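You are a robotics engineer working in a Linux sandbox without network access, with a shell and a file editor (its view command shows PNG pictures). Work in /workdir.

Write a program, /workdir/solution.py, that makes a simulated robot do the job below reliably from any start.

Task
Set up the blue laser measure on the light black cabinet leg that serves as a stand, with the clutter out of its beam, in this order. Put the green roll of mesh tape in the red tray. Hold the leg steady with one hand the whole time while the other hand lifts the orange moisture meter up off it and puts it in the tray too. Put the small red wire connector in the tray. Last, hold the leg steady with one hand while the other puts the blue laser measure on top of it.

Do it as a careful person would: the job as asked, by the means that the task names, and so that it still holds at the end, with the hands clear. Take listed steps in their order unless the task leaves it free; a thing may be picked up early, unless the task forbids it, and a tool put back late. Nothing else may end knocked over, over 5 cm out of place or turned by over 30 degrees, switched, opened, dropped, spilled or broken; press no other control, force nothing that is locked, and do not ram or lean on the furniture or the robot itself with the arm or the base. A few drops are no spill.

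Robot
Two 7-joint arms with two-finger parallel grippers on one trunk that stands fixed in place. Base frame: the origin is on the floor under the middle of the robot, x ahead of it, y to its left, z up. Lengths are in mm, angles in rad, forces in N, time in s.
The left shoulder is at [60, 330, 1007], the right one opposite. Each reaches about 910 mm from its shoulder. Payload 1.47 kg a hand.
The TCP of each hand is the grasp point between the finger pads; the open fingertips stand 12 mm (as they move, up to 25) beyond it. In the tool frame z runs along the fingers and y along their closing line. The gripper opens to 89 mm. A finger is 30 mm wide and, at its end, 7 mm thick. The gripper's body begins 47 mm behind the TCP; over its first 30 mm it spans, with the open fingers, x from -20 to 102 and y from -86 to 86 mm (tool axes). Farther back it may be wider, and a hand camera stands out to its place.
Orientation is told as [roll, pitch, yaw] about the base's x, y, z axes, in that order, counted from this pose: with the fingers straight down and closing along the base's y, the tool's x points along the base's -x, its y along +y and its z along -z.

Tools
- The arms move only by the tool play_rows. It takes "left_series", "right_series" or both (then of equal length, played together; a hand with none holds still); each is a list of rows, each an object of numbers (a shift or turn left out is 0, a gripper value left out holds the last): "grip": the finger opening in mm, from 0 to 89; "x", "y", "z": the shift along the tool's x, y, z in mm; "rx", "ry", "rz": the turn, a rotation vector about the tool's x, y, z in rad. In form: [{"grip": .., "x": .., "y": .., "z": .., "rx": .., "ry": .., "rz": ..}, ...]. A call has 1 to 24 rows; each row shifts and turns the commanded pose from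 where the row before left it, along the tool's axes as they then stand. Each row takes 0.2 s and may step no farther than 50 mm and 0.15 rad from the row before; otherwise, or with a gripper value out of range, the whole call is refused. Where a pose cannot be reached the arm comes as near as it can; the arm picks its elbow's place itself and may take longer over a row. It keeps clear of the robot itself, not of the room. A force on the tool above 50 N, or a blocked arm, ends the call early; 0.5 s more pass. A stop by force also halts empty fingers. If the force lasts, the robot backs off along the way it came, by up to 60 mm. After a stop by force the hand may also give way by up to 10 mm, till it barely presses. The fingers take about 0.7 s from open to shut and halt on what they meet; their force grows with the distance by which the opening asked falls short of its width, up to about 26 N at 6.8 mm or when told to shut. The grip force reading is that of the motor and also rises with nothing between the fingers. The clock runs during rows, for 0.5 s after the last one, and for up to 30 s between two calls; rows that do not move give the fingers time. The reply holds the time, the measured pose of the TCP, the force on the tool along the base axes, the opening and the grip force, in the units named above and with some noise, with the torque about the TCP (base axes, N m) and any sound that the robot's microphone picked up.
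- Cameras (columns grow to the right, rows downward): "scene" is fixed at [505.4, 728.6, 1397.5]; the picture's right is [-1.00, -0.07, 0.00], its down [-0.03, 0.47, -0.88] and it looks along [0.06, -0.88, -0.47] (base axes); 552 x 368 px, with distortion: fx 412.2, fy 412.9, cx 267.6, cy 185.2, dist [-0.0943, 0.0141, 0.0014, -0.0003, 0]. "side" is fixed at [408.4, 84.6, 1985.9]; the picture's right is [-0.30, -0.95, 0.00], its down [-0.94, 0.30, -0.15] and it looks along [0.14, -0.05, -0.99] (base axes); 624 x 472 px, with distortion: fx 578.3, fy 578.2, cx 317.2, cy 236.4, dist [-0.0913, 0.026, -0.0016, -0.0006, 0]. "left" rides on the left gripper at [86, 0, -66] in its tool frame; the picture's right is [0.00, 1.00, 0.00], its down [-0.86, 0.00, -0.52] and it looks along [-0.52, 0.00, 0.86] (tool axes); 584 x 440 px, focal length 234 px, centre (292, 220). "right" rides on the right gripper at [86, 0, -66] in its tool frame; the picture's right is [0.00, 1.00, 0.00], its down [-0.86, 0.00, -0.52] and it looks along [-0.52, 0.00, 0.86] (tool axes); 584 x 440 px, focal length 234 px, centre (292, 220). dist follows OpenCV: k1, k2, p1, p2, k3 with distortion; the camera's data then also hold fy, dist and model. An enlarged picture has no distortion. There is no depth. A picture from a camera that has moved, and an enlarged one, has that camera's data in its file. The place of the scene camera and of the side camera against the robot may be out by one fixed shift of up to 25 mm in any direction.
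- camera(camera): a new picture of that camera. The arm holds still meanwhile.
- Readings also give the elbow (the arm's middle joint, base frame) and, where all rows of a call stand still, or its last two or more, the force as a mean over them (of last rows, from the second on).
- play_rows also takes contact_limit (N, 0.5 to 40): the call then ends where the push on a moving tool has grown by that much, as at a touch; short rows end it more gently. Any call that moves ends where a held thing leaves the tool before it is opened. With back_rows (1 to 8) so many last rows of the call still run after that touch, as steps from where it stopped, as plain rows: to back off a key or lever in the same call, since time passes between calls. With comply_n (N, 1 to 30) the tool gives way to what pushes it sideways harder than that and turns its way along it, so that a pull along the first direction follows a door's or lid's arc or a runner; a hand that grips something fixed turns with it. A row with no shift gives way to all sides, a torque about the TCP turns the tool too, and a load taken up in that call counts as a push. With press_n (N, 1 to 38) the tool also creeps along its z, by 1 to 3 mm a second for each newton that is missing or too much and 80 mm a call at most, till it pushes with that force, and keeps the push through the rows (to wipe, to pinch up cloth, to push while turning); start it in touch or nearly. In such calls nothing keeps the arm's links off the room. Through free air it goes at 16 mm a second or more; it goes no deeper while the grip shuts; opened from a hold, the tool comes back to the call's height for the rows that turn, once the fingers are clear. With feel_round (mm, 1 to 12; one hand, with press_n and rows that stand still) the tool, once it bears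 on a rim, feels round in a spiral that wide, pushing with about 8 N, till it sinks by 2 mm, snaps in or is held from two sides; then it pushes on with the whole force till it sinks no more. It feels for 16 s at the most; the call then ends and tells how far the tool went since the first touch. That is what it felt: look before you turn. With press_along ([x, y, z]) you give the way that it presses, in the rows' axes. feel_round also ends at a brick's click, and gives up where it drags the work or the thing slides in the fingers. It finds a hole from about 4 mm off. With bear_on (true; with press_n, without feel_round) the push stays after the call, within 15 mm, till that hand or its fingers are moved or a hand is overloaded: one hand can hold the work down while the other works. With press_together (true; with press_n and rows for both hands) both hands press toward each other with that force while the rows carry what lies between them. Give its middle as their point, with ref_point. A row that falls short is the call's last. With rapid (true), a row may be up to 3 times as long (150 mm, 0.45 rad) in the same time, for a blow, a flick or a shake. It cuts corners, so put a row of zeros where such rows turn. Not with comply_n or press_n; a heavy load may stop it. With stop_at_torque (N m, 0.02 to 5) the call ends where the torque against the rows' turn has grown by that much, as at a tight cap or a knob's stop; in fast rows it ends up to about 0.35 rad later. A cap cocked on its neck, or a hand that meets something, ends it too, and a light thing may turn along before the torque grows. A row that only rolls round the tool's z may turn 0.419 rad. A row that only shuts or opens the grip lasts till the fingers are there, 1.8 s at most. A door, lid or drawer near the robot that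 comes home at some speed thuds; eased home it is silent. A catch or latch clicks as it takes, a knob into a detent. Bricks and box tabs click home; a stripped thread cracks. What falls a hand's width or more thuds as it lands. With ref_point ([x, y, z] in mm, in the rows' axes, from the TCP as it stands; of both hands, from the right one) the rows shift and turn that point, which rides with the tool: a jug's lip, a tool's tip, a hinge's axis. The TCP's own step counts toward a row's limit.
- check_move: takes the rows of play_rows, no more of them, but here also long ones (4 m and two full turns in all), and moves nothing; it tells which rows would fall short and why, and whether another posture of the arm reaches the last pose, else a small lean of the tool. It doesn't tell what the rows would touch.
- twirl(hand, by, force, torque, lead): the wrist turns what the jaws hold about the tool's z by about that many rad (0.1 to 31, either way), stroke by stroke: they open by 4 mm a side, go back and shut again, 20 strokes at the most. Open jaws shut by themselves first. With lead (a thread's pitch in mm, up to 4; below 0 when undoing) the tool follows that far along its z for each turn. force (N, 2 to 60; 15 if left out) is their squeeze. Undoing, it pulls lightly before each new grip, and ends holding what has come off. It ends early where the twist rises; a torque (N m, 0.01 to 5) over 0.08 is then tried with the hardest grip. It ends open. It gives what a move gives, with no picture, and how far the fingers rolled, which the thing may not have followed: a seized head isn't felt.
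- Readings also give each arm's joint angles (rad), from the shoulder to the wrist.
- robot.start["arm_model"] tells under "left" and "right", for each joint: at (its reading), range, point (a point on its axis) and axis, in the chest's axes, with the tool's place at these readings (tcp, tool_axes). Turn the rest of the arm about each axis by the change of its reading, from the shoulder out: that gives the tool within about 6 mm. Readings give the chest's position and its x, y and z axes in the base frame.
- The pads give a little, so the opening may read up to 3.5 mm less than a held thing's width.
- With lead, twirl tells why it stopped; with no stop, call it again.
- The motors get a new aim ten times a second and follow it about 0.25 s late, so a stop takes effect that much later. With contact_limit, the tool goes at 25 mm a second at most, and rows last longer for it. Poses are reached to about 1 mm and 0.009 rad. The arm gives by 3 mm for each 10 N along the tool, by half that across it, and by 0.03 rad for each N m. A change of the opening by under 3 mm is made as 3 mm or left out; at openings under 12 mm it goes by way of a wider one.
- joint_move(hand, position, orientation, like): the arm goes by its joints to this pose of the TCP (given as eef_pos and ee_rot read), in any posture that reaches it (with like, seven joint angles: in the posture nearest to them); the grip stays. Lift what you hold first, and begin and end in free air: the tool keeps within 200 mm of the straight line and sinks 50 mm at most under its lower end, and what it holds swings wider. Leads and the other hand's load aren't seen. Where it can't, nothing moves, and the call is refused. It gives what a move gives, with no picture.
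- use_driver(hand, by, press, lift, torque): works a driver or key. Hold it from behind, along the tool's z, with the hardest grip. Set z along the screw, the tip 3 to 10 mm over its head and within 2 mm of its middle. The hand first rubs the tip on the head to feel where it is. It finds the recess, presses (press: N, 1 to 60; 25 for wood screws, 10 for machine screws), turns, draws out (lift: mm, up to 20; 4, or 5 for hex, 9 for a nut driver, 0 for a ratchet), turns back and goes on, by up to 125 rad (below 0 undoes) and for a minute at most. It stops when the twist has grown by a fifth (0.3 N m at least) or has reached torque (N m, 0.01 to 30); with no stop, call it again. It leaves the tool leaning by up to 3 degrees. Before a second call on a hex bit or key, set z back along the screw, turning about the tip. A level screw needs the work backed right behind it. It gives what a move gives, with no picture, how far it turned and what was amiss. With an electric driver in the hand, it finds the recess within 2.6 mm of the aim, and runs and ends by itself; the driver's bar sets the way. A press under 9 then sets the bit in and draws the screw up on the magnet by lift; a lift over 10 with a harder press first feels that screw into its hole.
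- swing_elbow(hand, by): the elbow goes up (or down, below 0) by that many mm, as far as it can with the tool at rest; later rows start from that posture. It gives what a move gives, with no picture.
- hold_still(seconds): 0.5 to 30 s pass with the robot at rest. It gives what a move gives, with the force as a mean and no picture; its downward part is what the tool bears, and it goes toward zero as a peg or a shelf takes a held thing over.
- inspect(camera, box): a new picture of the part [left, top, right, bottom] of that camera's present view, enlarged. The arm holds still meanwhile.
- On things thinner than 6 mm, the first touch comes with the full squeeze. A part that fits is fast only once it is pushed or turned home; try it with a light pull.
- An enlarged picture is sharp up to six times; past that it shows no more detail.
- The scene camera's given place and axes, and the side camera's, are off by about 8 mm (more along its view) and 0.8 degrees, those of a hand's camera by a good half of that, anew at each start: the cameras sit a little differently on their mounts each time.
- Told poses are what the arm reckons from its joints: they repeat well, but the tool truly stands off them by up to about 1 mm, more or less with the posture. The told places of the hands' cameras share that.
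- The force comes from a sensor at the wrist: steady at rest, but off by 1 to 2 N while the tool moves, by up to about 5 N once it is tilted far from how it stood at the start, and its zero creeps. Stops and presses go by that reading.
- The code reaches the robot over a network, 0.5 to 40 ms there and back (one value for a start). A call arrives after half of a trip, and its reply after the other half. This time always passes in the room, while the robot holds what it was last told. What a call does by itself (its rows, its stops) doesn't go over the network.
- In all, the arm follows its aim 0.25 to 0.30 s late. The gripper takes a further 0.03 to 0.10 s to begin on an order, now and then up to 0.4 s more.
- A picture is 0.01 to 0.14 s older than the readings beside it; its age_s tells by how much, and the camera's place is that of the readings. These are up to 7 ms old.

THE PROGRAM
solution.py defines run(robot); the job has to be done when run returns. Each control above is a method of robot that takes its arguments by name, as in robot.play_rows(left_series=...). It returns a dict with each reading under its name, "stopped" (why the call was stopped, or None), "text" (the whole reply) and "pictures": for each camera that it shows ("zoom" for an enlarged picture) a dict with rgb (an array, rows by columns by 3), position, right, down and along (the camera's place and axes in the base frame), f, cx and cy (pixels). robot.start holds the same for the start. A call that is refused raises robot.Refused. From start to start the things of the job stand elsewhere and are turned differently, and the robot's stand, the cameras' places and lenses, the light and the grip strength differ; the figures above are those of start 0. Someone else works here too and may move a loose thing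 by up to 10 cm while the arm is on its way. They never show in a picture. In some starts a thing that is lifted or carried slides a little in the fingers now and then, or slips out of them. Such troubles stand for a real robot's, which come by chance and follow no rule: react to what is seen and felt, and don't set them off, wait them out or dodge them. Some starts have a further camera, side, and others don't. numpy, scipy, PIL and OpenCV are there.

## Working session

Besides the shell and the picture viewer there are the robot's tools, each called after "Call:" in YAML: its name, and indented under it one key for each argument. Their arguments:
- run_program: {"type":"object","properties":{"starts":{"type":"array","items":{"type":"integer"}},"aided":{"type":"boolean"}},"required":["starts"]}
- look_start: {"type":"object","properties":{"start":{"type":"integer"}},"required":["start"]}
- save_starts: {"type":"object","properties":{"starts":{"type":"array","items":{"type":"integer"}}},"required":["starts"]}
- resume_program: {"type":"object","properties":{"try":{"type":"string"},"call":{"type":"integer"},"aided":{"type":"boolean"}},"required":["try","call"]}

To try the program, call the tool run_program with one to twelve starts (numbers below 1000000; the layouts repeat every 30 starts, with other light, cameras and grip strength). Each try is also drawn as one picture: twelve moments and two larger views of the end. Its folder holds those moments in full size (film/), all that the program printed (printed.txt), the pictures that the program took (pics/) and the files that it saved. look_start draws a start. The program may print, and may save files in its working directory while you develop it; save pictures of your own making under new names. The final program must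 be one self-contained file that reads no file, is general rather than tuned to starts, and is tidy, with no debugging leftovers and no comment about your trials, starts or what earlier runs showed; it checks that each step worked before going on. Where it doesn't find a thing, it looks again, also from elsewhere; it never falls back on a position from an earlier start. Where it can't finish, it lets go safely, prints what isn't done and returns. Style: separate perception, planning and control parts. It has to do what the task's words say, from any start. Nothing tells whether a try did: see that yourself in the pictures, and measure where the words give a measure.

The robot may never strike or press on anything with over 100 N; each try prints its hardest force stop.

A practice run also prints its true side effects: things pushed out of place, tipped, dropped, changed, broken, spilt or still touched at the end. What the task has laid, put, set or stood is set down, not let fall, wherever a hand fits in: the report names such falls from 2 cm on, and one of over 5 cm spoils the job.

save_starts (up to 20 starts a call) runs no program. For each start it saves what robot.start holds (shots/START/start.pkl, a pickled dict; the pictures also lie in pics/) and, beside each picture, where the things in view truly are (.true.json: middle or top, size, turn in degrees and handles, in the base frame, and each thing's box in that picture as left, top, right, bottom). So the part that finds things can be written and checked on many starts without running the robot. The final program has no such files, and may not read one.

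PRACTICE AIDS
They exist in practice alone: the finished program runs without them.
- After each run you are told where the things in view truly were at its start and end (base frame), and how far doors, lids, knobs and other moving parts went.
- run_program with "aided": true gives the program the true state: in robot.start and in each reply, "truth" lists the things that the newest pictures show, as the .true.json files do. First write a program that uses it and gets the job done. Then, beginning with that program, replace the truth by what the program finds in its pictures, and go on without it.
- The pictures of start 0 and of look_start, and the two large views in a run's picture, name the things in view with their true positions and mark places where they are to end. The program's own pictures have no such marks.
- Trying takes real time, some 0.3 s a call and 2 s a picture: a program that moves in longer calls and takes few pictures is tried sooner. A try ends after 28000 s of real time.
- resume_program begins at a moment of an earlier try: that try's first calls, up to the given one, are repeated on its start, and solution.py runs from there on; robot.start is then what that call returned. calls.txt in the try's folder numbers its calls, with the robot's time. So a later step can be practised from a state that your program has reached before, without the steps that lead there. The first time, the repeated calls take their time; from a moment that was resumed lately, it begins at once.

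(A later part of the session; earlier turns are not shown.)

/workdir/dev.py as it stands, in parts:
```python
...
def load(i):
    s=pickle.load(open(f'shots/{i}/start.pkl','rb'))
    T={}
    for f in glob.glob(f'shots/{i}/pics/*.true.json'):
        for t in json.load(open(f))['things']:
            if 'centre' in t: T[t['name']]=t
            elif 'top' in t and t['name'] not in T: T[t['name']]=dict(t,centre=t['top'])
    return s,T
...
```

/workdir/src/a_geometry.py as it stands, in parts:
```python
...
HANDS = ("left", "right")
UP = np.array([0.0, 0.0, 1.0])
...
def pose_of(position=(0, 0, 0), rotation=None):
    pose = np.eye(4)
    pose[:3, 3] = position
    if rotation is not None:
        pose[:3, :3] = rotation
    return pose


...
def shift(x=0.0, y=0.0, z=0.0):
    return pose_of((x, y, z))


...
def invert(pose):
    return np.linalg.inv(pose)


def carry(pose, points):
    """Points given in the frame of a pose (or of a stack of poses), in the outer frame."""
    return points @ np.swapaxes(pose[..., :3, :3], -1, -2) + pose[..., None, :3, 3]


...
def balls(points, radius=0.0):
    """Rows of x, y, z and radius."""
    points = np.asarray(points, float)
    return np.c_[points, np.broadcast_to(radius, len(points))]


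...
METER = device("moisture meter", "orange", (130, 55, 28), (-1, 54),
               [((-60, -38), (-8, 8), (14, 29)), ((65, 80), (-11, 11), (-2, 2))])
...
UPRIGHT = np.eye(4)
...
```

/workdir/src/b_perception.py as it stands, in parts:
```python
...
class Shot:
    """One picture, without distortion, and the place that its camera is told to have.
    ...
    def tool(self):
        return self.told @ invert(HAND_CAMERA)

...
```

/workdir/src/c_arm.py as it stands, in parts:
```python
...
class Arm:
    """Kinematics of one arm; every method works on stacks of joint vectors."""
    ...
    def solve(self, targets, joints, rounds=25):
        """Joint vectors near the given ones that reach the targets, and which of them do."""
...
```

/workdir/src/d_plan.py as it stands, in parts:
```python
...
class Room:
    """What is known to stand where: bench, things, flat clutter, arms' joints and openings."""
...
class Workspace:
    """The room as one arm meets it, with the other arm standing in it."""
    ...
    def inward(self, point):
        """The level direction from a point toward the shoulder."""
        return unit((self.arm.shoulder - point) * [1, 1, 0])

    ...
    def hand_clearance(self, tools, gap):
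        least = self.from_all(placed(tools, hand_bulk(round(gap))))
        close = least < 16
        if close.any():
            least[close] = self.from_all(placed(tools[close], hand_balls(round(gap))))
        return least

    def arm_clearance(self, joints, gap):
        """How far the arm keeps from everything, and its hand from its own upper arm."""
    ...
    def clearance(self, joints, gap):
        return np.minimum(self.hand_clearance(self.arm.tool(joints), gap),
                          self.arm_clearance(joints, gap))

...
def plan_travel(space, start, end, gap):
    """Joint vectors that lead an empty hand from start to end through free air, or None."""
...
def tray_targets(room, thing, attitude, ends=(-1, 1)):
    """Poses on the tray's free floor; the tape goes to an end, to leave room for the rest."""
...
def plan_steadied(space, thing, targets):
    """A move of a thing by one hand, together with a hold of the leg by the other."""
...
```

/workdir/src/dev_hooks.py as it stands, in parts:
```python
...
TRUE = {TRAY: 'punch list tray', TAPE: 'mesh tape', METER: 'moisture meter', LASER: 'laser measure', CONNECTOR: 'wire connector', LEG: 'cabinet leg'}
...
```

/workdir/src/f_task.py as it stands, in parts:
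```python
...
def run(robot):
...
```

```bash
cd /workdir && cat src/b_perception.py
```

```text
# ======================================================================================
# Perception
# ======================================================================================

# Ranges of hue (degrees), saturation and value.
COLOURS = {
    "green": ((85, 0.16, 0.12), (175, 1, 1)),
    "red": ((-15, 0.48, 0.15), (13, 1, 1)),
    "orange": ((14, 0.58, 0.25), (30, 1, 1)),
    "blue": ((188, 0.17, 0.12), (240, 1, 1)),
    "wood": ((16, 0.12, 0.2), (50, 0.7, 1)),
}


class Shot:
    """One picture, without distortion, and the place that its camera is told to have.

    mounts holds a correction for each camera. gap is the opening of the camera's own hand,
    bodies are balls round the arms in its view and things the known poses of the things.
    """

    def __init__(self, camera, picture, mounts, gap=None, bodies=(), things=()):
        self.camera, self.mounts, self.gap = camera, mounts, gap
        self.bodies, self.things = np.reshape(bodies, (-1, 4)), dict(things)
        self.lens = np.array([[picture["f"], 0, picture["cx"]],
                              [0, picture.get("fy", picture["f"]), picture["cy"]], [0, 0, 1]])
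        rgb = np.ascontiguousarray(picture["rgb"])
        if picture.get("dist") is not None:
            rgb = cv2.undistort(rgb, self.lens, np.array(picture["dist"], float))
        self.rgb = cv2.GaussianBlur(rgb.astype(np.float32) / 255, (0, 0), 0.6)
        self.hsv = cv2.cvtColor(self.rgb, cv2.COLOR_RGB2HSV)
        self.hsv[..., 0] = (self.hsv[..., 0] + 60) % 360 - 60
        self.size = np.array(rgb.shape[1::-1])
        axes = np.column_stack([picture["right"], picture["down"], picture["along"]])
        self.told = pose_of(picture["position"], Rotation.from_matrix(axes).as_matrix())
        self.masks = {}

    @property
    def pose(self):
        return self.told @ nudge(self.mounts[self.camera])

    @property
    def tool(self):
        return self.told @ invert(HAND_CAMERA)

    def mask(self, colour):
        if colour not in self.masks:
            saturation, value = self.hsv[..., 1], self.hsv[..., 2]
            if colour == "grey":
                found = (saturation < 0.22) | (value < 0.16)
            elif colour == "light green":
                green = self.mask("green") > 0
                found = green & (value > 0.68 * np.percentile(np.r_[value[green], 0], 80))
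            elif colour == "black":
                found = ((saturation < 0.3) & (value < 0.5)) | (value < 0.16)
            else:
                low, high = (np.array(end, np.float32) for end in COLOURS[colour])
                found = cv2.inRange(self.hsv, low, high) > 0
            self.masks[colour] = found.astype(np.float32)
        return self.masks[colour]

    def project(self, points):
        """Pixels and depths of points."""
        local = carry(invert(self.pose), points)
        depth = local[..., 2]
        return (local @ self.lens.T)[..., :2] / np.maximum(depth, 1e-3)[..., None], depth

    def on_level(self, pixels, height):
        """Where the rays through these pixels meet a level plane."""
        pose = self.pose
        rays = np.c_[pixels, np.ones(len(pixels))] @ invert(self.lens).T @ pose[:3, :3].T
        return pose[:3, 3] + rays * (height - pose[2, 3]) / np.minimum(rays[:, 2:], -1e-3)

    def shows(self, pixels, border=2):
        return np.all((pixels >= border) & (pixels < self.size - 1 - border), axis=-1)

    def silhouette(self, parts, pose, grow=0):
        image = np.zeros(self.size[::-1], np.uint8)
        for part in parts:
            pixels, depth = self.project(carry(pose, part))
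            if (depth > 8).sum() > 2:
                hull = cv2.convexHull(np.round(pixels[depth > 8] * 8).astype(np.int32))
                cv2.fillConvexPoly(image, hull, 1, shift=3)
        if grow:
            change = cv2.dilate if grow > 0 else cv2.erode
            image = change(image, np.ones((2 * abs(grow) + 1,) * 2, np.uint8))
        return image

    def behind_robot(self):
        """The pixels that the robot's own fingers or arms take up."""
        if "robot" not in self.masks:
            image = np.zeros(self.size[::-1], np.uint8)
            if self.camera in HANDS:
                shape = fingers(self.gap)
                image = self.silhouette(shape.parts + shape.covers, self.tool, grow=6)
            pixels, depths = self.project(self.bodies[:, :3])
            for pixel, depth, radius in zip(pixels, depths, self.bodies[:, 3]):
                if depth > radius:
                    size = self.lens[0, 0] * radius / depth
                    cv2.circle(image, tuple(int(value) for value in pixel), int(size), 1, -1)
            self.masks["robot"] = image.astype(np.float32)
        return self.masks["robot"]

    def behind_things(self, points, itself):
        """Which points are hidden by the other things."""
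        rays = self.pose[:3, 3] - points
        spans = length(rays)[:, None]
        walk = points[:, None] + (rays / spans)[:, None] * np.minimum(
            np.arange(6, 240, 7), spans)[..., None]
        hidden = np.zeros(len(points), bool)
        for thing, pose in self.things.items():
            near = length(walk - pose[:3, 3]) < thing.radius
            if thing is not itself and near.any():
                near[near] = thing.distance(carry(invert(pose), walk[near])) < 0
                hidden |= near.any(axis=1)
        return hidden


def sample(image, pixels):
    """The image between its pixels, at an array of (column, row)."""
    grid = pixels.reshape(-1, pixels.shape[-2], 2).astype(np.float32)
    values = cv2.remap(image, grid, None, cv2.INTER_LINEAR, borderMode=cv2.BORDER_REPLICATE)
    return values.reshape(pixels.shape[:-1] + image.shape[2:])


def trace(shot, part, pose):
    """Points of a convex part on its outline in a picture, with the outward normals there."""
    pixels, depth = shot.project(carry(pose, part))
    if depth.min() < 15:
        return np.zeros((0, 3)), np.zeros((0, 2))
    start = cv2.convexHull(pixels.astype(np.float32), returnPoints=False)[:, 0]
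    end = np.roll(start, -1)
    sides = pixels[end] - pixels[start]
    spans = np.maximum(length(sides), 1e-6)
    marks = np.r_[0, np.cumsum(spans)]
    at = np.linspace(0, marks[-1], int(np.clip(marks[-1] / 3, 24, 200)), endpoint=False)
    side = np.searchsorted(marks, at, "right") - 1
    share = ((at - marks[side]) / spans[side])[:, None]
    return (part[start[side]] * (1 - share) + part[end[side]] * share,
            sides[side, ::-1] * [1, -1] / spans[side, None])


def outline(shot, shape, pose):
    """Where a shape's colour ends in a picture.

    Gives points of the shape, the normals out of the colour, and which points are the mark's.
    """
    points, normals = map(np.vstack, zip(*[trace(shot, part, pose) for part in shape.parts]))
    if len(points) and len(shape.parts + shape.covers) > 1:
        beside = shot.project(carry(pose, points))[0] + 2 * normals
        body = shot.silhouette(shape.parts + shape.covers, pose).astype(np.float32)
        free = sample(body, beside) < 0.5
        points, normals = points[free], normals[free]
    if shape.plain is not None:
        points, normals = points[shape.plain(points)], normals[shape.plain(points)]
    count = len(points)
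    if shape.mark is not None:
        camera = carry(invert(pose), shot.pose[None, :3, 3])[0] - shape.mark.mean(axis=0)
        if camera[2] > 0.3 * length(camera):
            inner, inward = trace(shot, shape.mark, pose)
            points, normals = np.vstack([points, inner]), np.vstack([normals, -inward])
    return points, normals, np.arange(len(points)) >= count


def find_edges(shot, colour, pixels, normals, reach):
    """How far along each normal the colour ends, to a fraction of a pixel; nan if it doesn't."""
    steps = np.arange(-reach - 5, reach + 5.1, 0.5)
    lines = pixels[:, None] + steps[:, None] * normals[:, None]
    total = np.cumsum(sample(shot.mask(colour), lines), axis=1)
    fall = (2 * total[:, 6:-6] - total[:, :-12] - total[:, 12:]) / 6
    best = np.argmax(fall - 0.35 * np.abs(steps[6:-6]) / reach, axis=1)
    rows = np.arange(len(pixels))
    rgb = sample(shot.rgb, lines)
    contrast = length(rgb[:, 2:] - rgb[:, :-2])
    window = best[:, None] + 6 + np.arange(-3, 6)
    strength = contrast[rows[:, None], np.minimum(window - 1, contrast.shape[1] - 1)]
    weights = (strength / (strength.max(axis=1, keepdims=True) + 1e-6)) ** 4 + 1e-9
    offsets = np.sum(weights * (steps[0] + 0.5 * window), axis=1) / weights.sum(axis=1)
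    return np.where(fall[rows, best] > 0.5, offsets, np.nan)


class Sighting:
    """A shape's pose, as it is being fitted to its outline in some pictures.

    play tells how far the pose may move along and about the given axes.
    """

    def __init__(self, shape, pose, shots, play, axes=np.eye(3)):
        self.shape, self.pose, self.shots = shape, pose, shots
        self.play, self.axes = np.array(play, float), axes
        self.moved = np.zeros(6)
        self.support = self.in_view = 0.0

    def move(self, step):
        self.moved += step
        self.pose = pose_of(self.pose[:3, 3] + self.axes @ step[:3],
                            (turn(*(self.axes @ step[3:])) @ self.pose)[:3, :3])

    def measure(self, shot, reach):
        """Edge offsets, their slopes by own pose and by camera mount, and the share in view."""
        points, normals, marked = outline(shot, self.shape, self.pose)
        points = carry(self.pose, points)
        pixels, _ = shot.project(points)
        seen = shot.shows(pixels)
        if seen.any() and self.shape.colour != "grey":
            seen &= sample(shot.behind_robot(), pixels) < 0.5
            seen[seen] = ~shot.behind_things(points[seen], self.shape)
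        if not seen.any():
            return np.zeros(0), np.zeros((0, 6)), np.zeros((0, 6)), 0.0
        points, normals, pixels = points[seen], normals[seen], pixels[seen]
        offsets = find_edges(shot, self.shape.colour, pixels, normals, reach)
        if self.shape is TAPE and marked[seen].any():
            rim = marked[seen]
            offsets[rim] = find_edges(shot, "light green", pixels[rim], normals[rim], reach)
        camera = shot.pose
        local = carry(invert(camera), points)
        scaled = normals * shot.lens.diagonal()[:2]
        slope = np.c_[scaled, -np.sum(scaled * local[:, :2], axis=1) / local[:, 2]] / local[:, 2:]
        pull = slope @ camera[:3, :3].T
        by_pose = np.c_[pull @ self.axes, np.cross(points - self.pose[:3, 3], pull) @ self.axes]
        return offsets, by_pose, -np.c_[slope, np.cross(local, slope)], seen.mean()


def adjust(sightings, reaches=(12, 12, 8, 5, 3, 3), cameras=()):
    """Move the sightings, and the mounts of the named cameras, till outlines lie on edges."""
    mounts = sightings[0].shots[0].mounts
    play = np.concatenate([s.play for s in sightings] + [mount_play(c) for c in cameras])
    for reach in reaches:
        moved = np.concatenate([s.moved for s in sightings] + [mounts[c] for c in cameras])
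        normal, rhs = np.diag(play ** -2.0), -moved * play ** -2.0
        for index, sighting in enumerate(sightings):
            fits, shares = [], []
            for shot in sighting.shots:
                offsets, by_pose, by_mount, share = sighting.measure(shot, reach)
                fits.append(np.abs(offsets) < 1.6)
                shares.append(share)
                good = np.isfinite(offsets)
                slopes = np.zeros((good.sum(), len(play)))
                slopes[:, 6 * index:6 * index + 6] = by_pose[good]
                if shot.camera in cameras:
                    column = 6 * (len(sightings) + cameras.index(shot.camera))
                    slopes[:, column:column + 6] = by_mount[good]
                weights = 0.3 / (1 + (offsets[good] / (0.3 * reach)) ** 2) ** 2
                normal += slopes.T @ (slopes * weights[:, None])
                rhs += slopes.T @ (weights * offsets[good])
            fits = np.concatenate(fits)
            sighting.support = fits.mean() if len(fits) else 0.0
            sighting.in_view = max(shares)
        steps = np.linalg.solve(normal, rhs).reshape(-1, 6)
        for sighting, step in zip(sightings, steps):
            sighting.move(step)
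        for camera, step in zip(cameras, steps[len(sightings):]):
            mounts[camera] = mounts[camera] + step


def mount_play(camera):
    return np.repeat((4.0, 0.008) if camera in HANDS else (18.0, 0.015), 3)


LOOSE = 1e3
FIXED = 1e-4


def resting(thing, pose, shots, play=LOOSE):
    """A sighting of a thing that lies still: it may slide, and turn about the upright."""
    spins = not (thing.round and abs(pose[2, 2]) > 0.9)
    spin = min(1.0, play / thing.radius) if spins else FIXED
    return Sighting(thing, pose, shots, (play, play, FIXED, FIXED, FIXED, spin))


def refit(thing, pose, shots):
    """A sighting of a thing near the pose where it is expected."""
    sighting = resting(thing, pose, shots, play=3.0)
    adjust([sighting], (6, 4, 3) if thing is CONNECTOR else (9, 5, 3, 3))
    return sighting


def patches(shot, thing, height, hidden):
    """Convex patches of a thing's colour that are about as large as it would be at a height."""
    mask = (shot.mask(thing.colour) > 0) & (shot.behind_robot() == 0) & (hidden == 0)
    count, labels, stats, middles = cv2.connectedComponentsWithStats(mask.astype(np.uint8))
    for label in sorted(range(1, count), key=lambda k: -stats[k, cv2.CC_STAT_AREA])[:40]:
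        area = stats[label, cv2.CC_STAT_AREA]
        place = shot.on_level(middles[label][None], height)[0]
        if area < 6 or not (100 < place[0] < 1150 and abs(place[1]) < 900):
            continue
        whole = shot.silhouette(thing.parts, shift(*place)).sum()
        if 0.15 * whole < area < 2.2 * whole:
            hull = cv2.convexHull(cv2.findNonZero((labels == label).astype(np.uint8)))
            yield place, cv2.fillConvexPoly(np.zeros(mask.shape, np.float32), hull, 1.0)


def guesses(shot, thing, level, attitude, hidden):
    """For each patch of its colour, the pose in which a thing lies best within the patch."""
    height = thing.standing(0, 0, level, 0, attitude)[2, 3]
    offsets = corners(*[np.linspace(-0.4, 0.4, 7) * thing.radius] * 2, (0,))
    spins = not (thing.round and abs(attitude[2, 2]) > 0.9)
    turns = [turn(z=yaw) @ attitude for yaw in np.arange(0, np.pi if spins else 0.1, np.pi / 12)]
    for place, patch in patches(shot, thing, height, hidden):
        poses = np.array([shift(*(place + offset)) @ spin for offset in offsets for spin in turns])
        pixels, _ = shot.project(carry(poses, thing.skin * 0.92))
        unseen = ~shot.shows(pixels) | (sample(shot.behind_robot(), pixels) > 0.5)
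        inside = np.where(unseen, 0.7, sample(cv2.blur(patch, (5, 5)), pixels)).mean(axis=1)
        best = poses[np.argmax(inside)]
        yield best
        if not thing.round and thing is not TRAY or attitude[2, 0] ** 2 > 0.5:
            yield pose_of(best[:3, 3], (turn(z=np.pi) @ best)[:3, :3])


def merit(sighting):
    return sighting.support * min(1.0, sighting.in_view / 0.7)


def find(thing, shots, rests, known=(), allowed=lambda pose: True):
    """The best sighting of a thing in these pictures, or None.

    rests lists the (level, attitude) pairs to try; known holds (thing, pose) pairs whose
    pixels are not the thing.
    """
    found = []
    for shot in shots:
        hidden = np.zeros(shot.size[::-1], np.uint8)
        for neighbour, pose in known:
            hidden |= shot.silhouette(neighbour.parts, pose, grow=2)
        for level, attitude in rests:
            for pose in guesses(shot, thing, level, attitude, hidden):
                if allowed(pose):
                    sighting = resting(thing, pose, [shot])
                    adjust([sighting], (5, 3, 3) if thing is CONNECTOR else (16, 12, 8, 5, 3))
                    sighting.shots = shots
                    adjust([sighting], (5, 3, 3))
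                    found.append(sighting)
    best = max(found, key=merit, default=None)
    return best if best is not None and merit(best) > 0.42 else None


def find_in_hand(thing, shot, held):
    """Where a held thing lies in the tool frame, starting from where it was; None if not seen."""
    tool = shot.tool
    play = (20, 4, 20, 0.2, 0.3, 0.1) if thing is TAPE else (20, 1.0, 20, 0.03, 0.3, 0.03)
    slides = [np.eye(4)] + [shift(x, 0, z) @ turn(y=pitch) for x, z, pitch in itertools.product(
        (0, -14, 14), (0, 12), (0, -0.3, 0.3))][1:]
    found = []
    for slide in slides:
        found.append(Sighting(thing, tool @ slide @ held, [shot], play, tool[:3, :3]))
        adjust(found[-1:], (24, 16, 12, 8, 5, 3, 3))
        if found[-1].support > 0.62:
            break
    best = max(found, key=lambda sighting: sighting.support)
    note('in hand', thing.name, best.support, best.in_view, len(found), (invert(held) @ invert(tool) @ best.pose)[:3, 3], np.degrees(Rotation.from_matrix((invert(tool) @ best.pose @ invert(held))[:3, :3]).as_rotvec()), 's%d' % shot.number, off_truth(shot, thing, best.pose))  #DEV
    return invert(tool) @ best.pose if best.support > 0.4 and best.in_view > 0.15 else None


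def align_cameras(shots, known):
    """Correct the cameras' mounts on the things and the fingers; returns the things' poses."""
    cameras = tuple(sorted({shot.camera for shot in shots}))
    things = [resting(thing, pose, shots) for thing, pose in known]
    hands = [Sighting(fingers(shot.gap), shot.tool, [shot], [FIXED] * 6)
             for shot in shots if shot.camera in HANDS]
    plays = [sighting.play for sighting in things]
    for sighting in things:
        sighting.play = np.full(6, FIXED)
    adjust(things + hands, (24, 20, 16, 12), cameras)
    for sighting, play in zip(things, plays):
        sighting.play = play
    adjust(things + hands, (12, 8, 8, 5, 3, 3), cameras)
    return things


def bench_map(shots, known, cells, looks):
    """The mean of looks(shot, pixels) over the pictures for bench cells; nan where unseen."""
    total = weights = 0.0
    for shot in shots:
        pixels, depth = shot.project(cells)
        hidden = shot.behind_robot() + sum(shot.silhouette(t.parts, p, grow=3) for t, p in known)
        seen = shot.shows(pixels) & (depth > 50) & (sample(hidden, pixels) < 0.5)
        weight = (seen * (shot.lens[0, 0] / np.maximum(depth, 200)) ** 2)[..., None]
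        total, weights = total + weight * looks(shot, pixels), weights + weight
    return (total / np.where(weights > 0, weights, np.nan)).astype(np.float32)


def brightness_and_warmth(shot, pixels):
    red, _, blue = np.moveaxis(np.log(sample(shot.rgb, pixels) + 0.04), -1, 0)
    return np.stack([red, red - blue], axis=-1)


def find_bench(shots, known):
    """The pose of the bench's free front corner: x out past its end, y toward the wall.

    The front edge is a dark band beside the wooden top. The bench goes on as far as that
    band does, or as far as things stand on it.
    """
    x, y, _ = np.mean([pose[:3, 3] for _, pose in known], axis=0)
    cell, half = 4.0, 150
    marks = np.arange(-half, half + 1) * cell
    grid = np.stack(np.meshgrid(marks, marks, [0.0]), axis=-1)[:, :, 0]
    top = bench_map(shots, known, grid + [x, y, BENCH_TOP], brightness_and_warmth)
    best = (-np.inf, None)
    for yaw in np.radians(np.arange(-165, -60, 1.0)):
        turned = sample(top, carry(turn(z=yaw), grid[:half])[..., :2] / cell + half)
        step = turned[4:] - turned[:-4]
        edge = np.minimum(np.clip(step[..., 0] / 0.6, 0, 1), np.clip(step[..., 1] / 0.2, 0, 1))
        runs = np.cumsum(np.nan_to_num(edge - 0.3) * (marks > -350), axis=1)
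        runs = cv2.blur(runs, (1, 3))
        row, column = np.unravel_index(np.argmax(runs), runs.shape)
        if runs[row, column] > best[0]:
            corner = shift(marks[column], marks[row + 2] - 18)
            best = runs[row, column], shift(x, y, BENCH_TOP) @ turn(z=yaw) @ corner
    if best[0] < 15:
        return None
    farthest = max(carry(invert(best[1]) @ pose, thing.skin)[:, 0].max() for thing, pose in known)
    return best[1] @ shift(max(0.0, farthest))


def find_clutter(shots, known, bench):
    """The places of the bench that unknown things cover, as a search tree; None if it is bare."""
    grid = np.stack(np.meshgrid(np.arange(-900, -40, 4.0), np.arange(24, 560, 4.0), [0.0]), axis=-1)
    cells = carry(bench, grid[:, :, 0])

    def covered(shot, pixels):
        other_colour = (shot.mask("wood") == 0) & (shot.hsv[..., 2] < 0.8)
        return sample(other_colour.astype(np.float32), pixels)[..., None]

    found = np.nan_to_num(bench_map(shots, known, cells, covered)[..., 0]) > 0.55
    for thing, pose in known:
        found &= thing.distance(carry(invert(pose), cells + 5 * UP)) > 20
    _, labels, stats, _ = cv2.connectedComponentsWithStats(found.astype(np.uint8))
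    found &= stats[labels, cv2.CC_STAT_AREA] > 45
    return cKDTree(cells[found][:, :2]) if found.any() else None
```

```bash
cd /workdir && cut -c1-200 runs/013_start2/trace.txt | head -130; cat t4.py; cat build.py; cat par.sh
```

```text
  0.0|   1 bench [258.2 -73.7] -135.00 {'scene': array([-10.1,   9.6,   2.1,  -0.2,  -0. ,   0.1]), 'right': array([ 2.6,  3.4,  5.6, -0.4, -0.7, -0.3]), 'left': array([ 4.4,  2.1,  1.1, -0.6, -0.1,  
  4.1|   1   > l joint 0 [ 221.   533.1 1056.8] F [ 0.2 -0.1  0. ] g 88.80  dq 0.03  
  7.6|   1   > r joint 0 [ 221.5 -533.7 1057.4] F [-0.1  0.2  0.1] g 88.80  dq 0.03  
 10.1|   1   > l joint 0 [ 520.1   24.7 1044.3] F [-0.3 -0.5 -0.3] g 88.80  dq 0.02  
 12.3|   1   > l joint 0 [ 586.3   23.9 1059.7] F [ 0.1 -0.1 -0.3] g 88.80  dq 0.01  
 14.5|   1   > l joint 0 [ 220.7  533.6 1056.3] F [ 0.4  0.5 -0.3] g 88.80  dq 0.03  
 17.0|   1   > r joint 0 [ 579.6 -330.1 1072. ] F [-0.1  0.  -0.3] g 88.80  dq 0.02  
 19.1|   1   > r joint 0 [ 518.8  -57.2 1044.1] F [ 0.1 -0.1 -0.4] g 88.80  dq 0.03  
 22.0|   1   > r joint 0 [ 547.4    2.3 1059.6] F [-0.1 -0.1 -0.1] g 88.80  dq 0.06  
 24.5|   2   > r joint 0 [ 306.8 -161.4 1032.1] F [ 0.1  0.2 -0.1] g 88.80  dq 0.01  
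 26.9|   2   > r joint 0 [ 221.6 -534.6 1056.6] F [-0.1 -0.1 -0.1] g 88.80  dq 0.03  
 26.9|   3 bench [256.4 -73.5] -135.00 {'scene': array([-3.2, 11.2, -2.3, -0.2, -0.2, -0.1]), 'right': array([ 1.4,  3.7,  4.5, -0.1,  0.1, -0.3]), 'left': array([ 5.6,  1.7, -3.3, -0.1,  0.3, -0.2]),
 26.9|   3       fit tray l7,l8,r9,r10 [449.8 -97.4 920. ] 135 up 1 sup 0.77 view 0.81 moved 0.16 err [-0.2 -0.4 -0. ]
 26.9|   3       fit meter l7,l8,r9,r10 [ 626.7   80.4 1004. ] -135 up 1 sup 0.50 view 0.89 moved 0.05 err [-0.6  0.1 -0. ]
 26.9|   3       fit tape l7,l8,r9,r10 [ 658.8 -286.9  915. ] -0 up 1 sup 0.77 view 0.45 moved 0.03 err [-0.2  0.1 -0. ]
 26.9|   3       fit measure l7,l8,r9,r10 [694.8 231.5 905. ] -87 up 1 sup 0.44 view 0.38 moved 0.37 err [-0.2  0.5 -0. ]
 26.9|   3       fit leg l7,l8,r9,r10 [626.8  79.4 940. ] 0 up 1 sup 0.50 view 0.28 moved 0.00 err [-0.2 -0.6  0. ]
 26.9|   3       spot connector l7,l8,r9,r10 [712.1  36.6 903. ] -0 up 1 sup 0.98 view 1.00 moved - err [-0.9 -0.4 -0. ]
 26.9|   3 clutter 962 [-484.  288.] [-252.  540.]
 26.9|  91 tape end {-1: np.float64(5.611936465439289), 1: np.float64(5.346968426514418)}
 26.9|  91 ===== mesh tape
 26.9|  91       fit tray s11,s12 [449.5 -97.3 920. ] 135 up 1 sup 0.93 view 1.00 moved 0.27 
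 26.9|  91       fit meter s11,s12 [ 626.6   80.3 1004. ] -135 up 1 sup 0.91 view 1.00 moved 0.14 err [-0.7 -0.  -0. ]
 26.9|  91       fit tape s11,s12 [ 658.9 -287.2  915. ] -0 up 1 sup 0.33 view 1.00 moved 0.32 err [-0.1 -0.2 -0. ]
 26.9|  91       spot tape s11,s12 none
 26.9|  91       fit measure s11,s12 [694.8 232.3 905. ] -87 up 1 sup 0.70 view 1.00 moved 0.41 err [-0.2  1.3 -0. ]
 26.9|  91       fit leg s11,s12 [626.9  79.4 940. ] 0 up 1 sup 0.94 view 0.70 moved 0.07 err [-0.1 -0.6  0. ]
 26.9|  91       fit connector s11,s12 [712.6  36.4 903. ] -0 up 1 sup 0.96 view 1.00 moved 0.54 err [-0.4 -0.6 -0. ]
 59.1|  91   > r joint 0 [ 583.  -291.8 1039.1] F [ 0.  -0.3  0. ] g 88.80  dq 0.01  
 59.1|  92       spot tape r13 [ 658.5 -287.1  915. ] -0 up 1 sup 0.95 view 1.00 moved - err [-0.5 -0.1  0. ]
 59.1|  92       fit tray r13 [449.4 -97.2 920. ] 135 up 1 sup 0.47 view 0.27 moved 0.42 err [-0.6 -0.2 -0. ]
 59.1|  92       fit tape r13 [ 658.5 -287.1  915. ] -0 up 1 sup 0.95 view 1.00 moved 0.00 err [-0.5 -0.1  0. ]
 61.1|  92   > r joint 0 [ 221.2 -533.7 1057. ] F [0.2 0.1 0.1] g 88.80  dq 0.02  
 61.1| 115 PLAN 1 r 1.6(g0.6 t12 x53 o28|d0.9 sh0 cl4) None
 85.9| 115   > r play_ 1 [ 221.3 -533.8 1056.9] F [0.2 0.  0.3] g 74.10   
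 87.6| 115   > r joint 0 [ 559.7 -336.9 1063.2] F [0.2 0.1 0.1] g 74.10  dq 0.01  
 88.6| 115   > r joint 0 [ 639.3 -338.6 1013.6] F [ 0.3 -0.2  0. ] g 74.10  dq 0.00  
 88.6| 115       fit tray r14 [446.9 -94.5 920. ] 135 up 1 sup 0.53 view 0.21 moved 4.01 err [-3.1  2.5 -0. ]
 88.6| 116       fit tape r14 [ 658.7 -287.   915. ] -0 up 1 sup 0.97 view 0.90 moved 0.24 err [-0.3  0.   0. ]
 91.0| 116   > r play_ 6 [ 648.9 -338.8  969.5] F [-0.1 -0.1  0.3] g 74.10   
 91.0| 116       fit tape r15 [ 659.  -287.2  915. ] -0 up 1 sup 0.94 view 0.84 moved 0.35 err [ 0.  -0.2  0. ]
 93.3| 116   > r play_ 6 [ 659.  -339.   925.5] F [-0.1 -0.2  0.2] g 74.10   
 93.3| 116       fit tape r16 [ 659.2 -287.2  915. ] -0 up 1 sup 0.57 view 0.54 moved 0.20 err [ 0.2 -0.2  0. ]
 96.1| 116   > r play_ 9 [ 658.9 -338.8  925.7] F [-0.1 -0.4  0.6] g 45.30   
 96.1| 116 gripped mesh tape 45.30 46
 97.2| 116   > r play_ 3 [ 658.7 -339.3  938.5] F [ 0.  -0.1 -1.9] g 45.30   
 97.2| 116 in hand mesh tape 0.78 0.46 1 [ 0.  -0.6 -0.2] [ 0.3 -0.8 -3.8] s17 err [-0.5  1.1 -0.7]
 97.2| 116 delivery 0.88 short 0 cl 4.10 [414.4 -69.1 919. ]
 99.1| 116   > r play_ 6 [ 659.3 -339.6 1008.6] F [-0.1 -0.1 -1.9] g 45.30   
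101.5| 116   > r play_ 9 [ 540.6 -229.6 1007. ] F [ 0.1 -0.1 -1.7] g 45.30   
103.8| 116   > r play_ 9 [ 423.8 -120.8 1008.2] F [-0.1 -0.1 -1.6] g 45.30   
103.8| 116 in hand mesh tape 0.75 0.46 1 [ 0.1 -0.1  0. ] [ 0.4  0.2 -1.9] s18 err [-0.7  0.8 -0.5]
103.8| 116       fit tray r18 [450.5 -96.9 920. ] 135 up 1 sup 1.00 view 0.34 moved 0.81 err [ 0.5  0.1 -0. ]
104.5| 116   > r play_ 1 [ 421.7 -119.7 1007.3] F [ 0.  -0.2 -2. ] g 45.30   
108.1| 116   > r play_ 15 [ 422.7 -118.6  935.6] F [-0.2 -0.3 -1.8] g 45.30   
109.8| 116   > r play_ 8 [ 422.9 -119.   930.9] F [ 0.  -0.2 -1.8] g 45.30  stopped in row 6 (right hand): the force on the tool changed by as much as was asked; the commanded pose now l 
109.8| 116 set down True [0.8 0.7 1.5]
112.0| 116   > r play_ 6 [ 422.9 -118.6  931. ] F [ 0.  -0.2  0.1] g 67.20   
114.3| 116   > r play_ 9 [ 407.4 -122.1  999.6] F [-0.2 -0.3  0.1] g 67.20   
114.3| 116       fit tray r19 [449.7 -97.1 920. ] 135 up 1 sup 1.00 view 0.54 moved 0.81 err [-0.3 -0.1 -0. ]
114.3| 116       fit tape r19 [416. -69. 919.] 15 up 1 sup 0.95 view 0.89 moved 1.64 err [ 0. -0.  0.]
115.5| 116   > r joint 0 [ 338.4 -163.4 1049.5] F [-0.1 -0.1  0.2] g 67.20  dq 0.01  
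117.7| 116   > r joint 0 [ 220.9 -534.2 1057.1] F [-0.1 -0.1  0.3] g 67.20  dq 0.03  
118.6| 116   > r play_ 1 [ 221.5 -534.  1057.1] F [-0.1 -0.2  0.2] g 88.80   
118.6| 116 ===== moisture meter
118.6| 116       fit tray s20,s21 [449.5 -97.3 920. ] 135 up 1 sup 0.93 view 1.00 moved 0.30 
118.6| 116       fit meter s20,s21 [ 626.6   80.3 1004. ] -135 up 1 sup 0.90 view 1.00 moved 0.14 err [-0.7 -0.  -0. ]
118.6| 116       fit measure s20,s21 [694.8 232.3 905. ] -87 up 1 sup 0.70 view 1.00 moved 0.38 err [-0.2  1.3 -0. ]
118.6| 116       fit leg s20,s21 [626.8  79.4 940. ] 0 up 1 sup 0.94 view 0.70 moved 0.02 err [-0.2 -0.6  0. ]
118.6| 116       fit connector s20,s21 [712.6  36.4 903. ] -0 up 1 sup 0.92 view 1.00 moved 0.46 err [-0.4 -0.6 -0. ]
118.6| 116       fit tape s20,s21 [415.6 -69.7 919. ] 15 up 1 sup 0.92 view 1.00 moved 0.80 err [-0.4 -0.7  0. ]
118.6| 135 PLAN 2 r 4.0(g1.4 t24 x49 o28|d1.7 sh0 cl2) hold 0.7 spare 49 slope 11
138.7| 135   > l play_ 1 [ 221.3  533.6 1056.8] F [-0.2 -0.1 -0.3] g 78.00   
138.7| 135 no way
138.7| 135 SETBACK there is no way to the cabinet leg
141.1| 136   > l joint 0 [ 557.6  110.7 1127.5] F [-0.4 -0.3 -0.1] g 78.00  dq 0.01  
142.1| 136   > l play_ 1 [ 557.3  110.9 1128.7] F [-0.3 -0.4 -0.2] g 88.80   
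142.1| 136       spot meter l22 [ 627.2   80.  1004. ] -135 up 1 sup 0.93 view 1.00 moved - err [-0.1 -0.3 -0. ]
142.1| 136       fit tray l22 [450.2 -97.5 920. ] 135 up 1 sup 0.99 view 0.66 moved 0.68 err [ 0.2 -0.5 -0. ]
142.1| 136       fit measure l22 [695.4 231.5 905. ] -87 up 1 sup 0.78 view 1.00 moved 0.75 err [ 0.4  0.5 -0. ]
142.1| 136       fit leg l22 [627.2  79.5 940. ] 0 up 1 sup 0.25 view 1.00 moved 0.45 err [ 0.2 -0.5  0. ]
142.1| 136       spot leg l22 none
142.1| 136       fit connector l22 [712.9  36.4 903. ] -0 up 1 sup 0.88 view 1.00 moved 0.77 err [-0.1 -0.6 -0. ]
142.1| 136       fit tape l22 [416.5 -69.5 919. ] 15 up 1 sup 0.67 view 0.53 moved 0.67 err [ 0.5 -0.5  0. ]
142.1| 136       fit meter l22 [ 627.2   80.  1004. ] -135 up 1 sup 0.93 view 1.00 moved 0.01 err [-0.1 -0.3 -0. ]
144.5| 136   > l joint 0 [ 220.9  533.5 1056.6] F [ 0.2 -0.1  0. ] g 88.80  dq 0.03  
144.5| 136       fit tray s23,s24 [449.5 -97.4 920. ] 135 up 1 sup 0.91 view 1.00 moved 0.72 
144.5| 136       fit measure s23,s24 [694.8 232.3 905. ] -87 up 1 sup 0.70 view 1.00 moved 0.95 err [-0.2  1.3 -0. ]
144.5| 136       fit leg s23,s24 [626.8  79.4 940. ] 0 up 1 sup 0.94 view 0.70 moved 0.05 err [-0.2 -0.6  0. ]
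144.5| 136       fit connector s23,s24 [712.8  36.5 903. ] -0 up 1 sup 0.96 view 1.00 moved 0.12 err [-0.2 -0.5 -0. ]
144.5| 136       fit tape s23,s24 [415.6 -69.7 919. ] 15 up 1 sup 0.93 view 1.00 moved 0.90 err [-0.4 -0.7  0. ]
144.5| 136       fit meter s23,s24 [ 626.6   80.3 1004. ] -135 up 1 sup 0.91 view 1.00 moved 0.63 err [-0.7 -0.  -0. ]
144.5| 155 PLAN 3 r 4.0(g1.4 t24 x49 o28|d1.7 sh0 cl2) hold 0.7 spare 49 slope 11
164.3| 155   > l play_ 1 [ 220.9  533.6 1057.1] F [ 0.   0.  -0.3] g 78.00   
164.3| 155 no way
164.3| 155 SETBACK there is no way to the cabinet leg
166.8| 155   > l joint 0 [ 558.3  110.6 1127.5] F [-0.4 -0.6 -0.3] g 78.00  dq 0.01  
167.7| 155   > l play_ 1 [ 557.9  110.5 1127.8] F [-0.4 -0.5 -0.1] g 88.80   
167.7| 155       spot meter l25 [ 627.3   80.  1004. ] -135 up 1 sup 0.93 view 1.00 moved - err [-0.  -0.3 -0. ]
167.7| 155       fit tray l25 [450.2 -97.5 920. ] 135 up 1 sup 0.98 view 0.64 moved 0.08 err [ 0.2 -0.5 -0. ]
167.7| 155       fit measure l25 [695.5 231.6 905. ] -87 up 1 sup 0.72 view 1.00 moved 0.14 err [ 0.5  0.6 -0. ]
167.7| 155       fit leg l25 [627.2  79.4 940. ] 0 up 1 sup 0.24 view 1.00 moved 0.34 err [ 0.2 -0.6  0. ]
167.7| 155       spot leg l25 none
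167.7| 155       fit connector l25 [713.   36.4 903. ] -0 up 1 sup 0.88 view 1.00 moved 0.13 err [-0.  -0.6 -0. ]
167.7| 155       fit tape l25 [416.6 -69.4 919. ] 15 up 1 sup 0.67 view 0.53 moved 0.11 err [ 0.6 -0.4  0. ]
167.7| 155       fit meter l25 [ 627.3   80.  1004. ] -135 up 1 sup 0.93 view 1.00 moved 0.00 err [-0.  -0.3 -0. ]
170.4| 155   > l joint 0 [ 221.1  533.6 1057.2] F [ 0.2  0.  -0.2] g 88.80  dq 0.03  
170.4| 155       fit tray s26,s27 [449.5 -97.4 920. ] 135 up 1 sup 0.91 view 1.00 moved 0.69 
170.4| 156       fit measure s26,s27 [694.8 232.3 905. ] -87 up 1 sup 0.70 view 1.00 moved 1.00 err [-0.2  1.3 -0. ]
170.4| 156       fit leg s26,s27 [626.8  79.4 940. ] 0 up 1 sup 0.94 view 0.70 moved 0.01 err [-0.2 -0.6  0. ]
170.4| 156       fit connector s26,s27 [712.8  36.5 903. ] -0 up 1 sup 0.96 view 1.00 moved 0.24 err [-0.2 -0.5 -0. ]
170.4| 156       fit tape s26,s27 [415.6 -69.7 919. ] 15 up 1 sup 0.92 view 1.00 moved 0.98 err [-0.4 -0.7  0. ]
170.4| 156       fit meter s26,s27 [ 626.6   80.2 1004. ] -135 up 1 sup 0.91 view 1.00 moved 0.68 err [-0.7 -0.1 -0. ]
170.4| 175 PLAN 4 r 4.0(g1.4 t24 x49 o28|d1.7 sh0 cl2) hold 0.7 spare 49 slope 11
190.5| 175   > l play_ 1 [ 221.3  533.6 1057.2] F [ 0.3 -0.1  0. ] g 78.00   
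190.5| 175 no way
190.5| 175 SETBACK there is no way to the cabinet leg
193.8| 175   > l joint 0 [ 557.8  110.7 1127.8] F [-0.3 -0.5 -0.1] g 78.00  dq 0.01  
195.5| 175   > l play_ 1 [ 557.8  110.7 1127.8] F [-0.3 -0.4 -0.1] g 88.80   
195.5| 175       spot meter l28 [ 627.1   79.8 1004. ] -135 up 1 sup 0.92 view 1.00 moved - err [-0.2 -0.5 -0. ]
195.5| 175       fit tray l28 [450.  -97.6 920. ] 135 up 1 sup 0.97 view 0.64 moved 0.25 err [ 0.  -0.6 -0. ]
195.5| 175       fit measure l28 [695.3 231.2 905. ] -87 up 1 sup 0.77 view 1.00 moved 0.41 err [ 0.3  0.2 -0. ]
195.5| 175       fit leg l28 [627.   79.3 940. ] 0 up 1 sup 0.24 view 1.00 moved 0.25 err [ 0.  -0.7  0. ]
195.5| 175       spot leg l28 none
195.5| 175       fit connector l28 [712.8  36.1 903. ] 0 up 1 sup 0.92 view 1.00 moved 0.34 err [-0.2 -0.9 -0. ]
195.5| 175       fit tape l28 [416.4 -69.6 919. ] 15 up 1 sup 0.68 view 0.53 moved 0.24 err [ 0.4 -0.6  0. ]
195.5| 175       fit meter l28 [ 627.1   79.8 1004. ] -135 up 1 sup 0.92 view 1.00 moved 0.00 err [-0.2 -0.5 -0. ]
198.1| 175   > l joint 0 [ 221.4  533.4 1056.8] F [-0.1  0.1 -0.3] g 88.80  dq 0.03  
198.1| 175       fit tray s29,s30 [449.5 -97.4 920. ] 135 up 1 sup 0.92 view 1.00 moved 0.59 
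198.1| 175       fit measure s29,s30 [694.8 232.3 905. ] -87 up 1 sup 0.70 view 1.00 moved 1.16 err [-0.2  1.3 -0. ]
from t1 import *
exec(open('src/c_arm.py').read()); exec(open('src/d_plan.py').read())
import sys,os
if os.path.exists('src/d_plan2.py'): exec(open('src/d_plan2.py').read())
BEN=pickle.load(open('bench.pkl','rb'))
def mkroom(i):
    s,T=load(i); chest=pose_of(s['chest position'],np.array(s['chest axes']).T)
    room=Room({h:Arm(s['arm_model'][h],chest) for h in HANDS})
    room.poses={k:tpose(T,k) for k in NAMES}; room.poses[TRAY][2,3]=920
    r=invert(room.poses[LEG])@BEN[i]; room.bench=room.poses[LEG]@shift(370,r[1,3],-50)
    for h in HANDS: room.stances[h]=(home_joints(room.arms[h],h),89)
    return s,room
def desc(p):
    if not p: return '-'
    if hasattr(p,'touch'): return 'drag %s t%.0f %s %.1f'%(p.touch.hand[0],np.degrees(np.arccos(-p.touch.tool[2,2])),p.slide[:2,3],p.cost)
    g=p.grasp;d=p.delivery
    return '%s %.1f(g%.1f t%.0f x%.0f o%d|d%.1f sh%d cl%.0f)'%(g.hand[0],p.cost,g.cost,np.degrees(np.arccos(-g.tool[2,2])),length(g.held[:3,3]),g.opening-g.width,d.cost,d.short,d.carry.clearance)+(' H%.1f s%.0f sp%.0f'%(p.hold.cost,np.degrees(np.arcsin(-p.hold.tool[2,2])),p.spare) if p.hold else '')
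I=np.eye(4)
def best(f,room,k,T): return cheapest(f(Workspace(room,h),k,T) for h in HANDS)
def full(f,room,k,T,limit=4.5):
    step=lambda r:best(f,r,k,T); p=step(room); out=desc(p)
    for n in range(2):
        if p and p.cost<limit or k is METER: break
        r=plan_relocation(room,k,HANDS,step)
        if not r or (p and r.cost>p.cost+2): break
        room=room.imagined({k:r.target}); p=r.then; out+=' => '+desc(r)+' to %s => '%(invert(room.bench)@r.target)[:2,3]+desc(p)
    return out
if __name__=='__main__':
  for i in (map(int,sys.argv[2:]) if sys.argv[2:] else range(30)):
    s,room=mkroom(i); t0=time.time(); line=f'{i:2d}'; tray=room.poses[TRAY]
    sg=np.sign(tray[:3,0]@room.bench[:3,1])
    for e in (-1,1):
        if 'T' in sys.argv[1]: line+=' T%+d '%e+full(plan_alone,room,TAPE,tray_targets(room,TAPE,I,(e*sg,)),6)
        r2=room.imagined({TAPE:tray@shift(45*e*sg,0,-1)})
        if 'M' in sys.argv[1]: line+=' M%+d '%e+desc(best(plan_steadied,r2,METER,tray_targets(r2,METER,I)))
        r2=r2.imagined({METER:tray@shift(-79*e*sg,0,-12)@turn(z=np.pi/2)})
        if 'C' in sys.argv[1]: line+=' C%+d '%e+desc(best(plan_alone,r2,CONNECTOR,tray_targets(r2,CONNECTOR,I)))
    r2=r2.imagined({CONNECTOR:None})
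    if 'L' in sys.argv[1]: line+=' L '+full(plan_steadied,r2,LASER,leg_targets(r2,LASER,I))
    print(line,'%.0fs'%(time.time()-t0),flush=True)
import sys,glob
dev='final' not in sys.argv
src=''.join(open(f).read() for f in sorted(glob.glob('/workdir/src/[a-h]_*.py')))
if dev:
    src+=open('/workdir/src/dev_hooks.py').read()
    for a in sys.argv[1:]:
        if a.endswith('.py'): src+='\n\n'+open(a).read()
else: src=''.join(l for l in src.splitlines(True) if '#DEV' not in l)
open('/workdir/'+('lib.py' if 'lib' in sys.argv else 'solution.py'),'w').write(src)
compile(src,'solution','exec')
export OMP_NUM_THREADS=1
(python "$@" $(seq 0 2 29) > v/o1.txt 2>&1 & python "$@" $(seq 1 2 29) > v/o2.txt 2>&1; wait); sort -s -n -k1,1 v/o1.txt v/o2.txt
```

```bash
cd /workdir && cat > rp.py <<'EOF'
"""offline helpers: load the room of a run's plan"""
import os, sys, pickle, time
os.environ['OMP_NUM_THREADS']='1'
import subprocess; subprocess.run([sys.executable,'/workdir/build.py','lib'])
from lib import *
import lib
THINGS={t.name:t for t in TRUE}
def load_room(run,name):
    s=pickle.load(open(f'runs/{run}/robot.pkl','rb')); chest=pose_of(s['chest position'],np.array(s['chest axes']).T)
    room=Room({h:Arm(s['arm_model'][h],chest) for h in HANDS})
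    d=pickle.load(open(f'runs/{run}/{name}.pkl','rb')); d=d.get('room',d)
    room.bench=d['bench']; room.poses={THINGS[k]:v for k,v in d['poses'].items()}; room.stances=d['stances']
    room.clutter=None if d['clutter'] is None else cKDTree(d['clutter'])
    return room
def load_shot(run,n):
    d=pickle.load(open(f'runs/{run}/s{n:03d}.pkl','rb'))
    s=Shot(d['camera'],d['picture'],d['mounts'],d['gap'],d['bodies'],{THINGS[k]:v for k,v in d['things'].items()})
    s.truth={THINGS[k]:v for k,v in d['truth'].items()}; s.number=n
    return s
EOF
cat > q1.py <<'EOF'
from rp import *
room=load_room('013_start2','p02')
t0=time.time()
p=plan_steadied(Workspace(room,'right'),METER,tray_targets(room,METER,UPRIGHT)); print(time.time()-t0)
h=p.hold; sp=Workspace(room,'left'); np.set_printoptions(precision=2)
print(h.joints,h.way_in.path[-1],room.stances['left'][0]); print(h.tool[:3,3],np.degrees(h.azimuth),[w[:3,3] for w in h.way_in.waypoints],h.way_in.clearance)
print(sp.clearance(np.array([h.way_in.path[-1],room.stances['left'][0]]),78))
print(sp.arm.low,sp.arm.high)
print(plan_travel(sp,room.stances['left'][0],h.way_in.path[-1],78))
EOF
python q1.py; cat runs/013_start2/calls.txt | head -5; tail -3 runs/013_start2/calls.txt
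```

```text
11.502830266952515
[-0.99  1.68  1.55  1.86 -0.42  0.7  -1.32] [-1.16  1.67  1.59  1.84 -0.38  0.89 -1.35] [-0.87 -0.76 -0.02  2.42 -0.01  1.49  0.02]
[626.36  92.16 940.48] 272.0 [array([623.28, 180.46, 957.65])] 7.51201727042465
[19.88 21.  ]
[-2.93 -1.9  -2.93  0.66 -2.93 -1.54 -2.93] [2.93 1.94 2.93 3.04 2.93 2.99 2.93]
None
1 4.1 s joint_move
2 7.6 s joint_move
3 7.6 s camera
4 7.6 s camera
5 10.1 s joint_move
102 346.0 s camera
103 346.1 s camera
104 368.9 s play_rows
```

```bash
cd /workdir && cat >> q1.py <<'EOF'
arm=sp.arm; a=room.stances['left'][0]; b=h.way_in.path[-1]
line=np.linspace(a,b,21)
print(carry(invert(room.bench),arm.balls(b[None])[0,:,:3]))
for q,t,hc,ac in zip(line,arm.tool(line),sp.hand_clearance(arm.tool(line),78),sp.arm_clearance(line,78)): print(t[:3,3],carry(invert(room.bench),t[None,:3,3])[0],hc,ac)
tool=arm.tool(b)
backs = [shift(*(way * sp.inward(tool[:3, 3]) + rise * UP)) @ tool for way in (0, 80, 180) for rise in (-30, 0, 50, 110)]
s,r=arm.solve(np.array(backs),np.tile(b,(len(backs),1))); print(r,sp.clearance(s,78))
EOF
python q1.py | tail -36
```

```text
[626.36  92.16 940.48] 272.0 [array([623.28, 180.46, 957.65])] 7.51201727042465
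[19.88 21.  ]
[-2.93 -1.9  -2.93  0.66 -2.93 -1.54 -2.93] [2.93 1.94 2.93 3.04 2.93 2.99 2.93]
None
[[-227.72 -456.15  108.39]
 [-309.18 -488.07   99.79]
 [-390.63 -520.     91.18]
 [-437.02 -481.84   89.51]
 [-475.38 -486.02   86.08]
 [-490.73 -418.85   88.58]
 [-506.08 -351.69   91.08]
 [-521.43 -284.53   93.58]
 [-536.79 -217.37   96.08]
 [-552.14 -150.21   98.58]]
[ 221.4   532.8  1056.27] [-403.98 -453.44  166.27] 25.0 21.0
[ 241.8   540.21 1038.02] [-423.64 -444.26  148.02] 25.0 21.0
[ 263.25  544.5  1016.19] [-441.84 -432.12  126.19] 25.0 21.0
[285.27 544.98 991.03] [-457.75 -416.89  101.03] 25.0 21.0
[307.35 541.   963.08] [-470.55 -398.46   73.08] 25.0 21.0
[329.06 531.99 933.19] [-479.53 -376.74   43.19] 25.0 21.0
[350.03 517.55 902.43] [-484.15 -351.7    12.43] 25.0 21.0
[370.05 497.52 872.09] [-484.14 -323.38  -17.91] 25.0 21.0
[389.02 472.   843.61] [-479.51 -291.92  -46.39] 25.0 21.0
[406.99 441.44 818.47] [-470.61 -257.6   -71.53] 20.439658263518254 21.0
[424.18 406.63 798.1 ] [-458.14 -220.84  -91.9 ] 1.1833218573631257 21.0
[440.89 368.72 783.8 ] [-443.16 -182.22 -106.2 ] -14.468661634992372 21.0
[457.53 329.2  776.57] [-426.97 -142.5  -113.43] -22.183796047134592 21.0
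[474.52 289.81 777.11] [-411.14 -102.63 -112.89] -24.279215599711733 21.0
[492.29 252.51 785.67] [-397.33  -63.69 -104.33] -26.332817233806054 21.0
[511.18 219.37 802.  ] [-387.25  -26.91  -88.  ] -13.267001836547081 21.0
[531.4  192.44 825.37] [-382.51    6.44  -64.63] -50.22453351872787 21.0
[553.   173.64 854.53] [-384.49   35.    -35.47] -63.88779869287154 21.0
[575.81 164.61 887.76] [-394.24   57.51   -2.24] -32.506898428684394 21.0
[599.45 166.63 922.94] [-412.37   72.8    32.94] 2.1039885518802066 21.0
[623.28 180.46 957.65] [-439.     79.88   67.65] 19.882609606268453 21.0
[ True  True  True  True  True  True  True  True  True  True  True  True] [-5.8  19.88 19.98 21.   17.68 21.   21.   21.   21.   21.   21.   21.  ]
```

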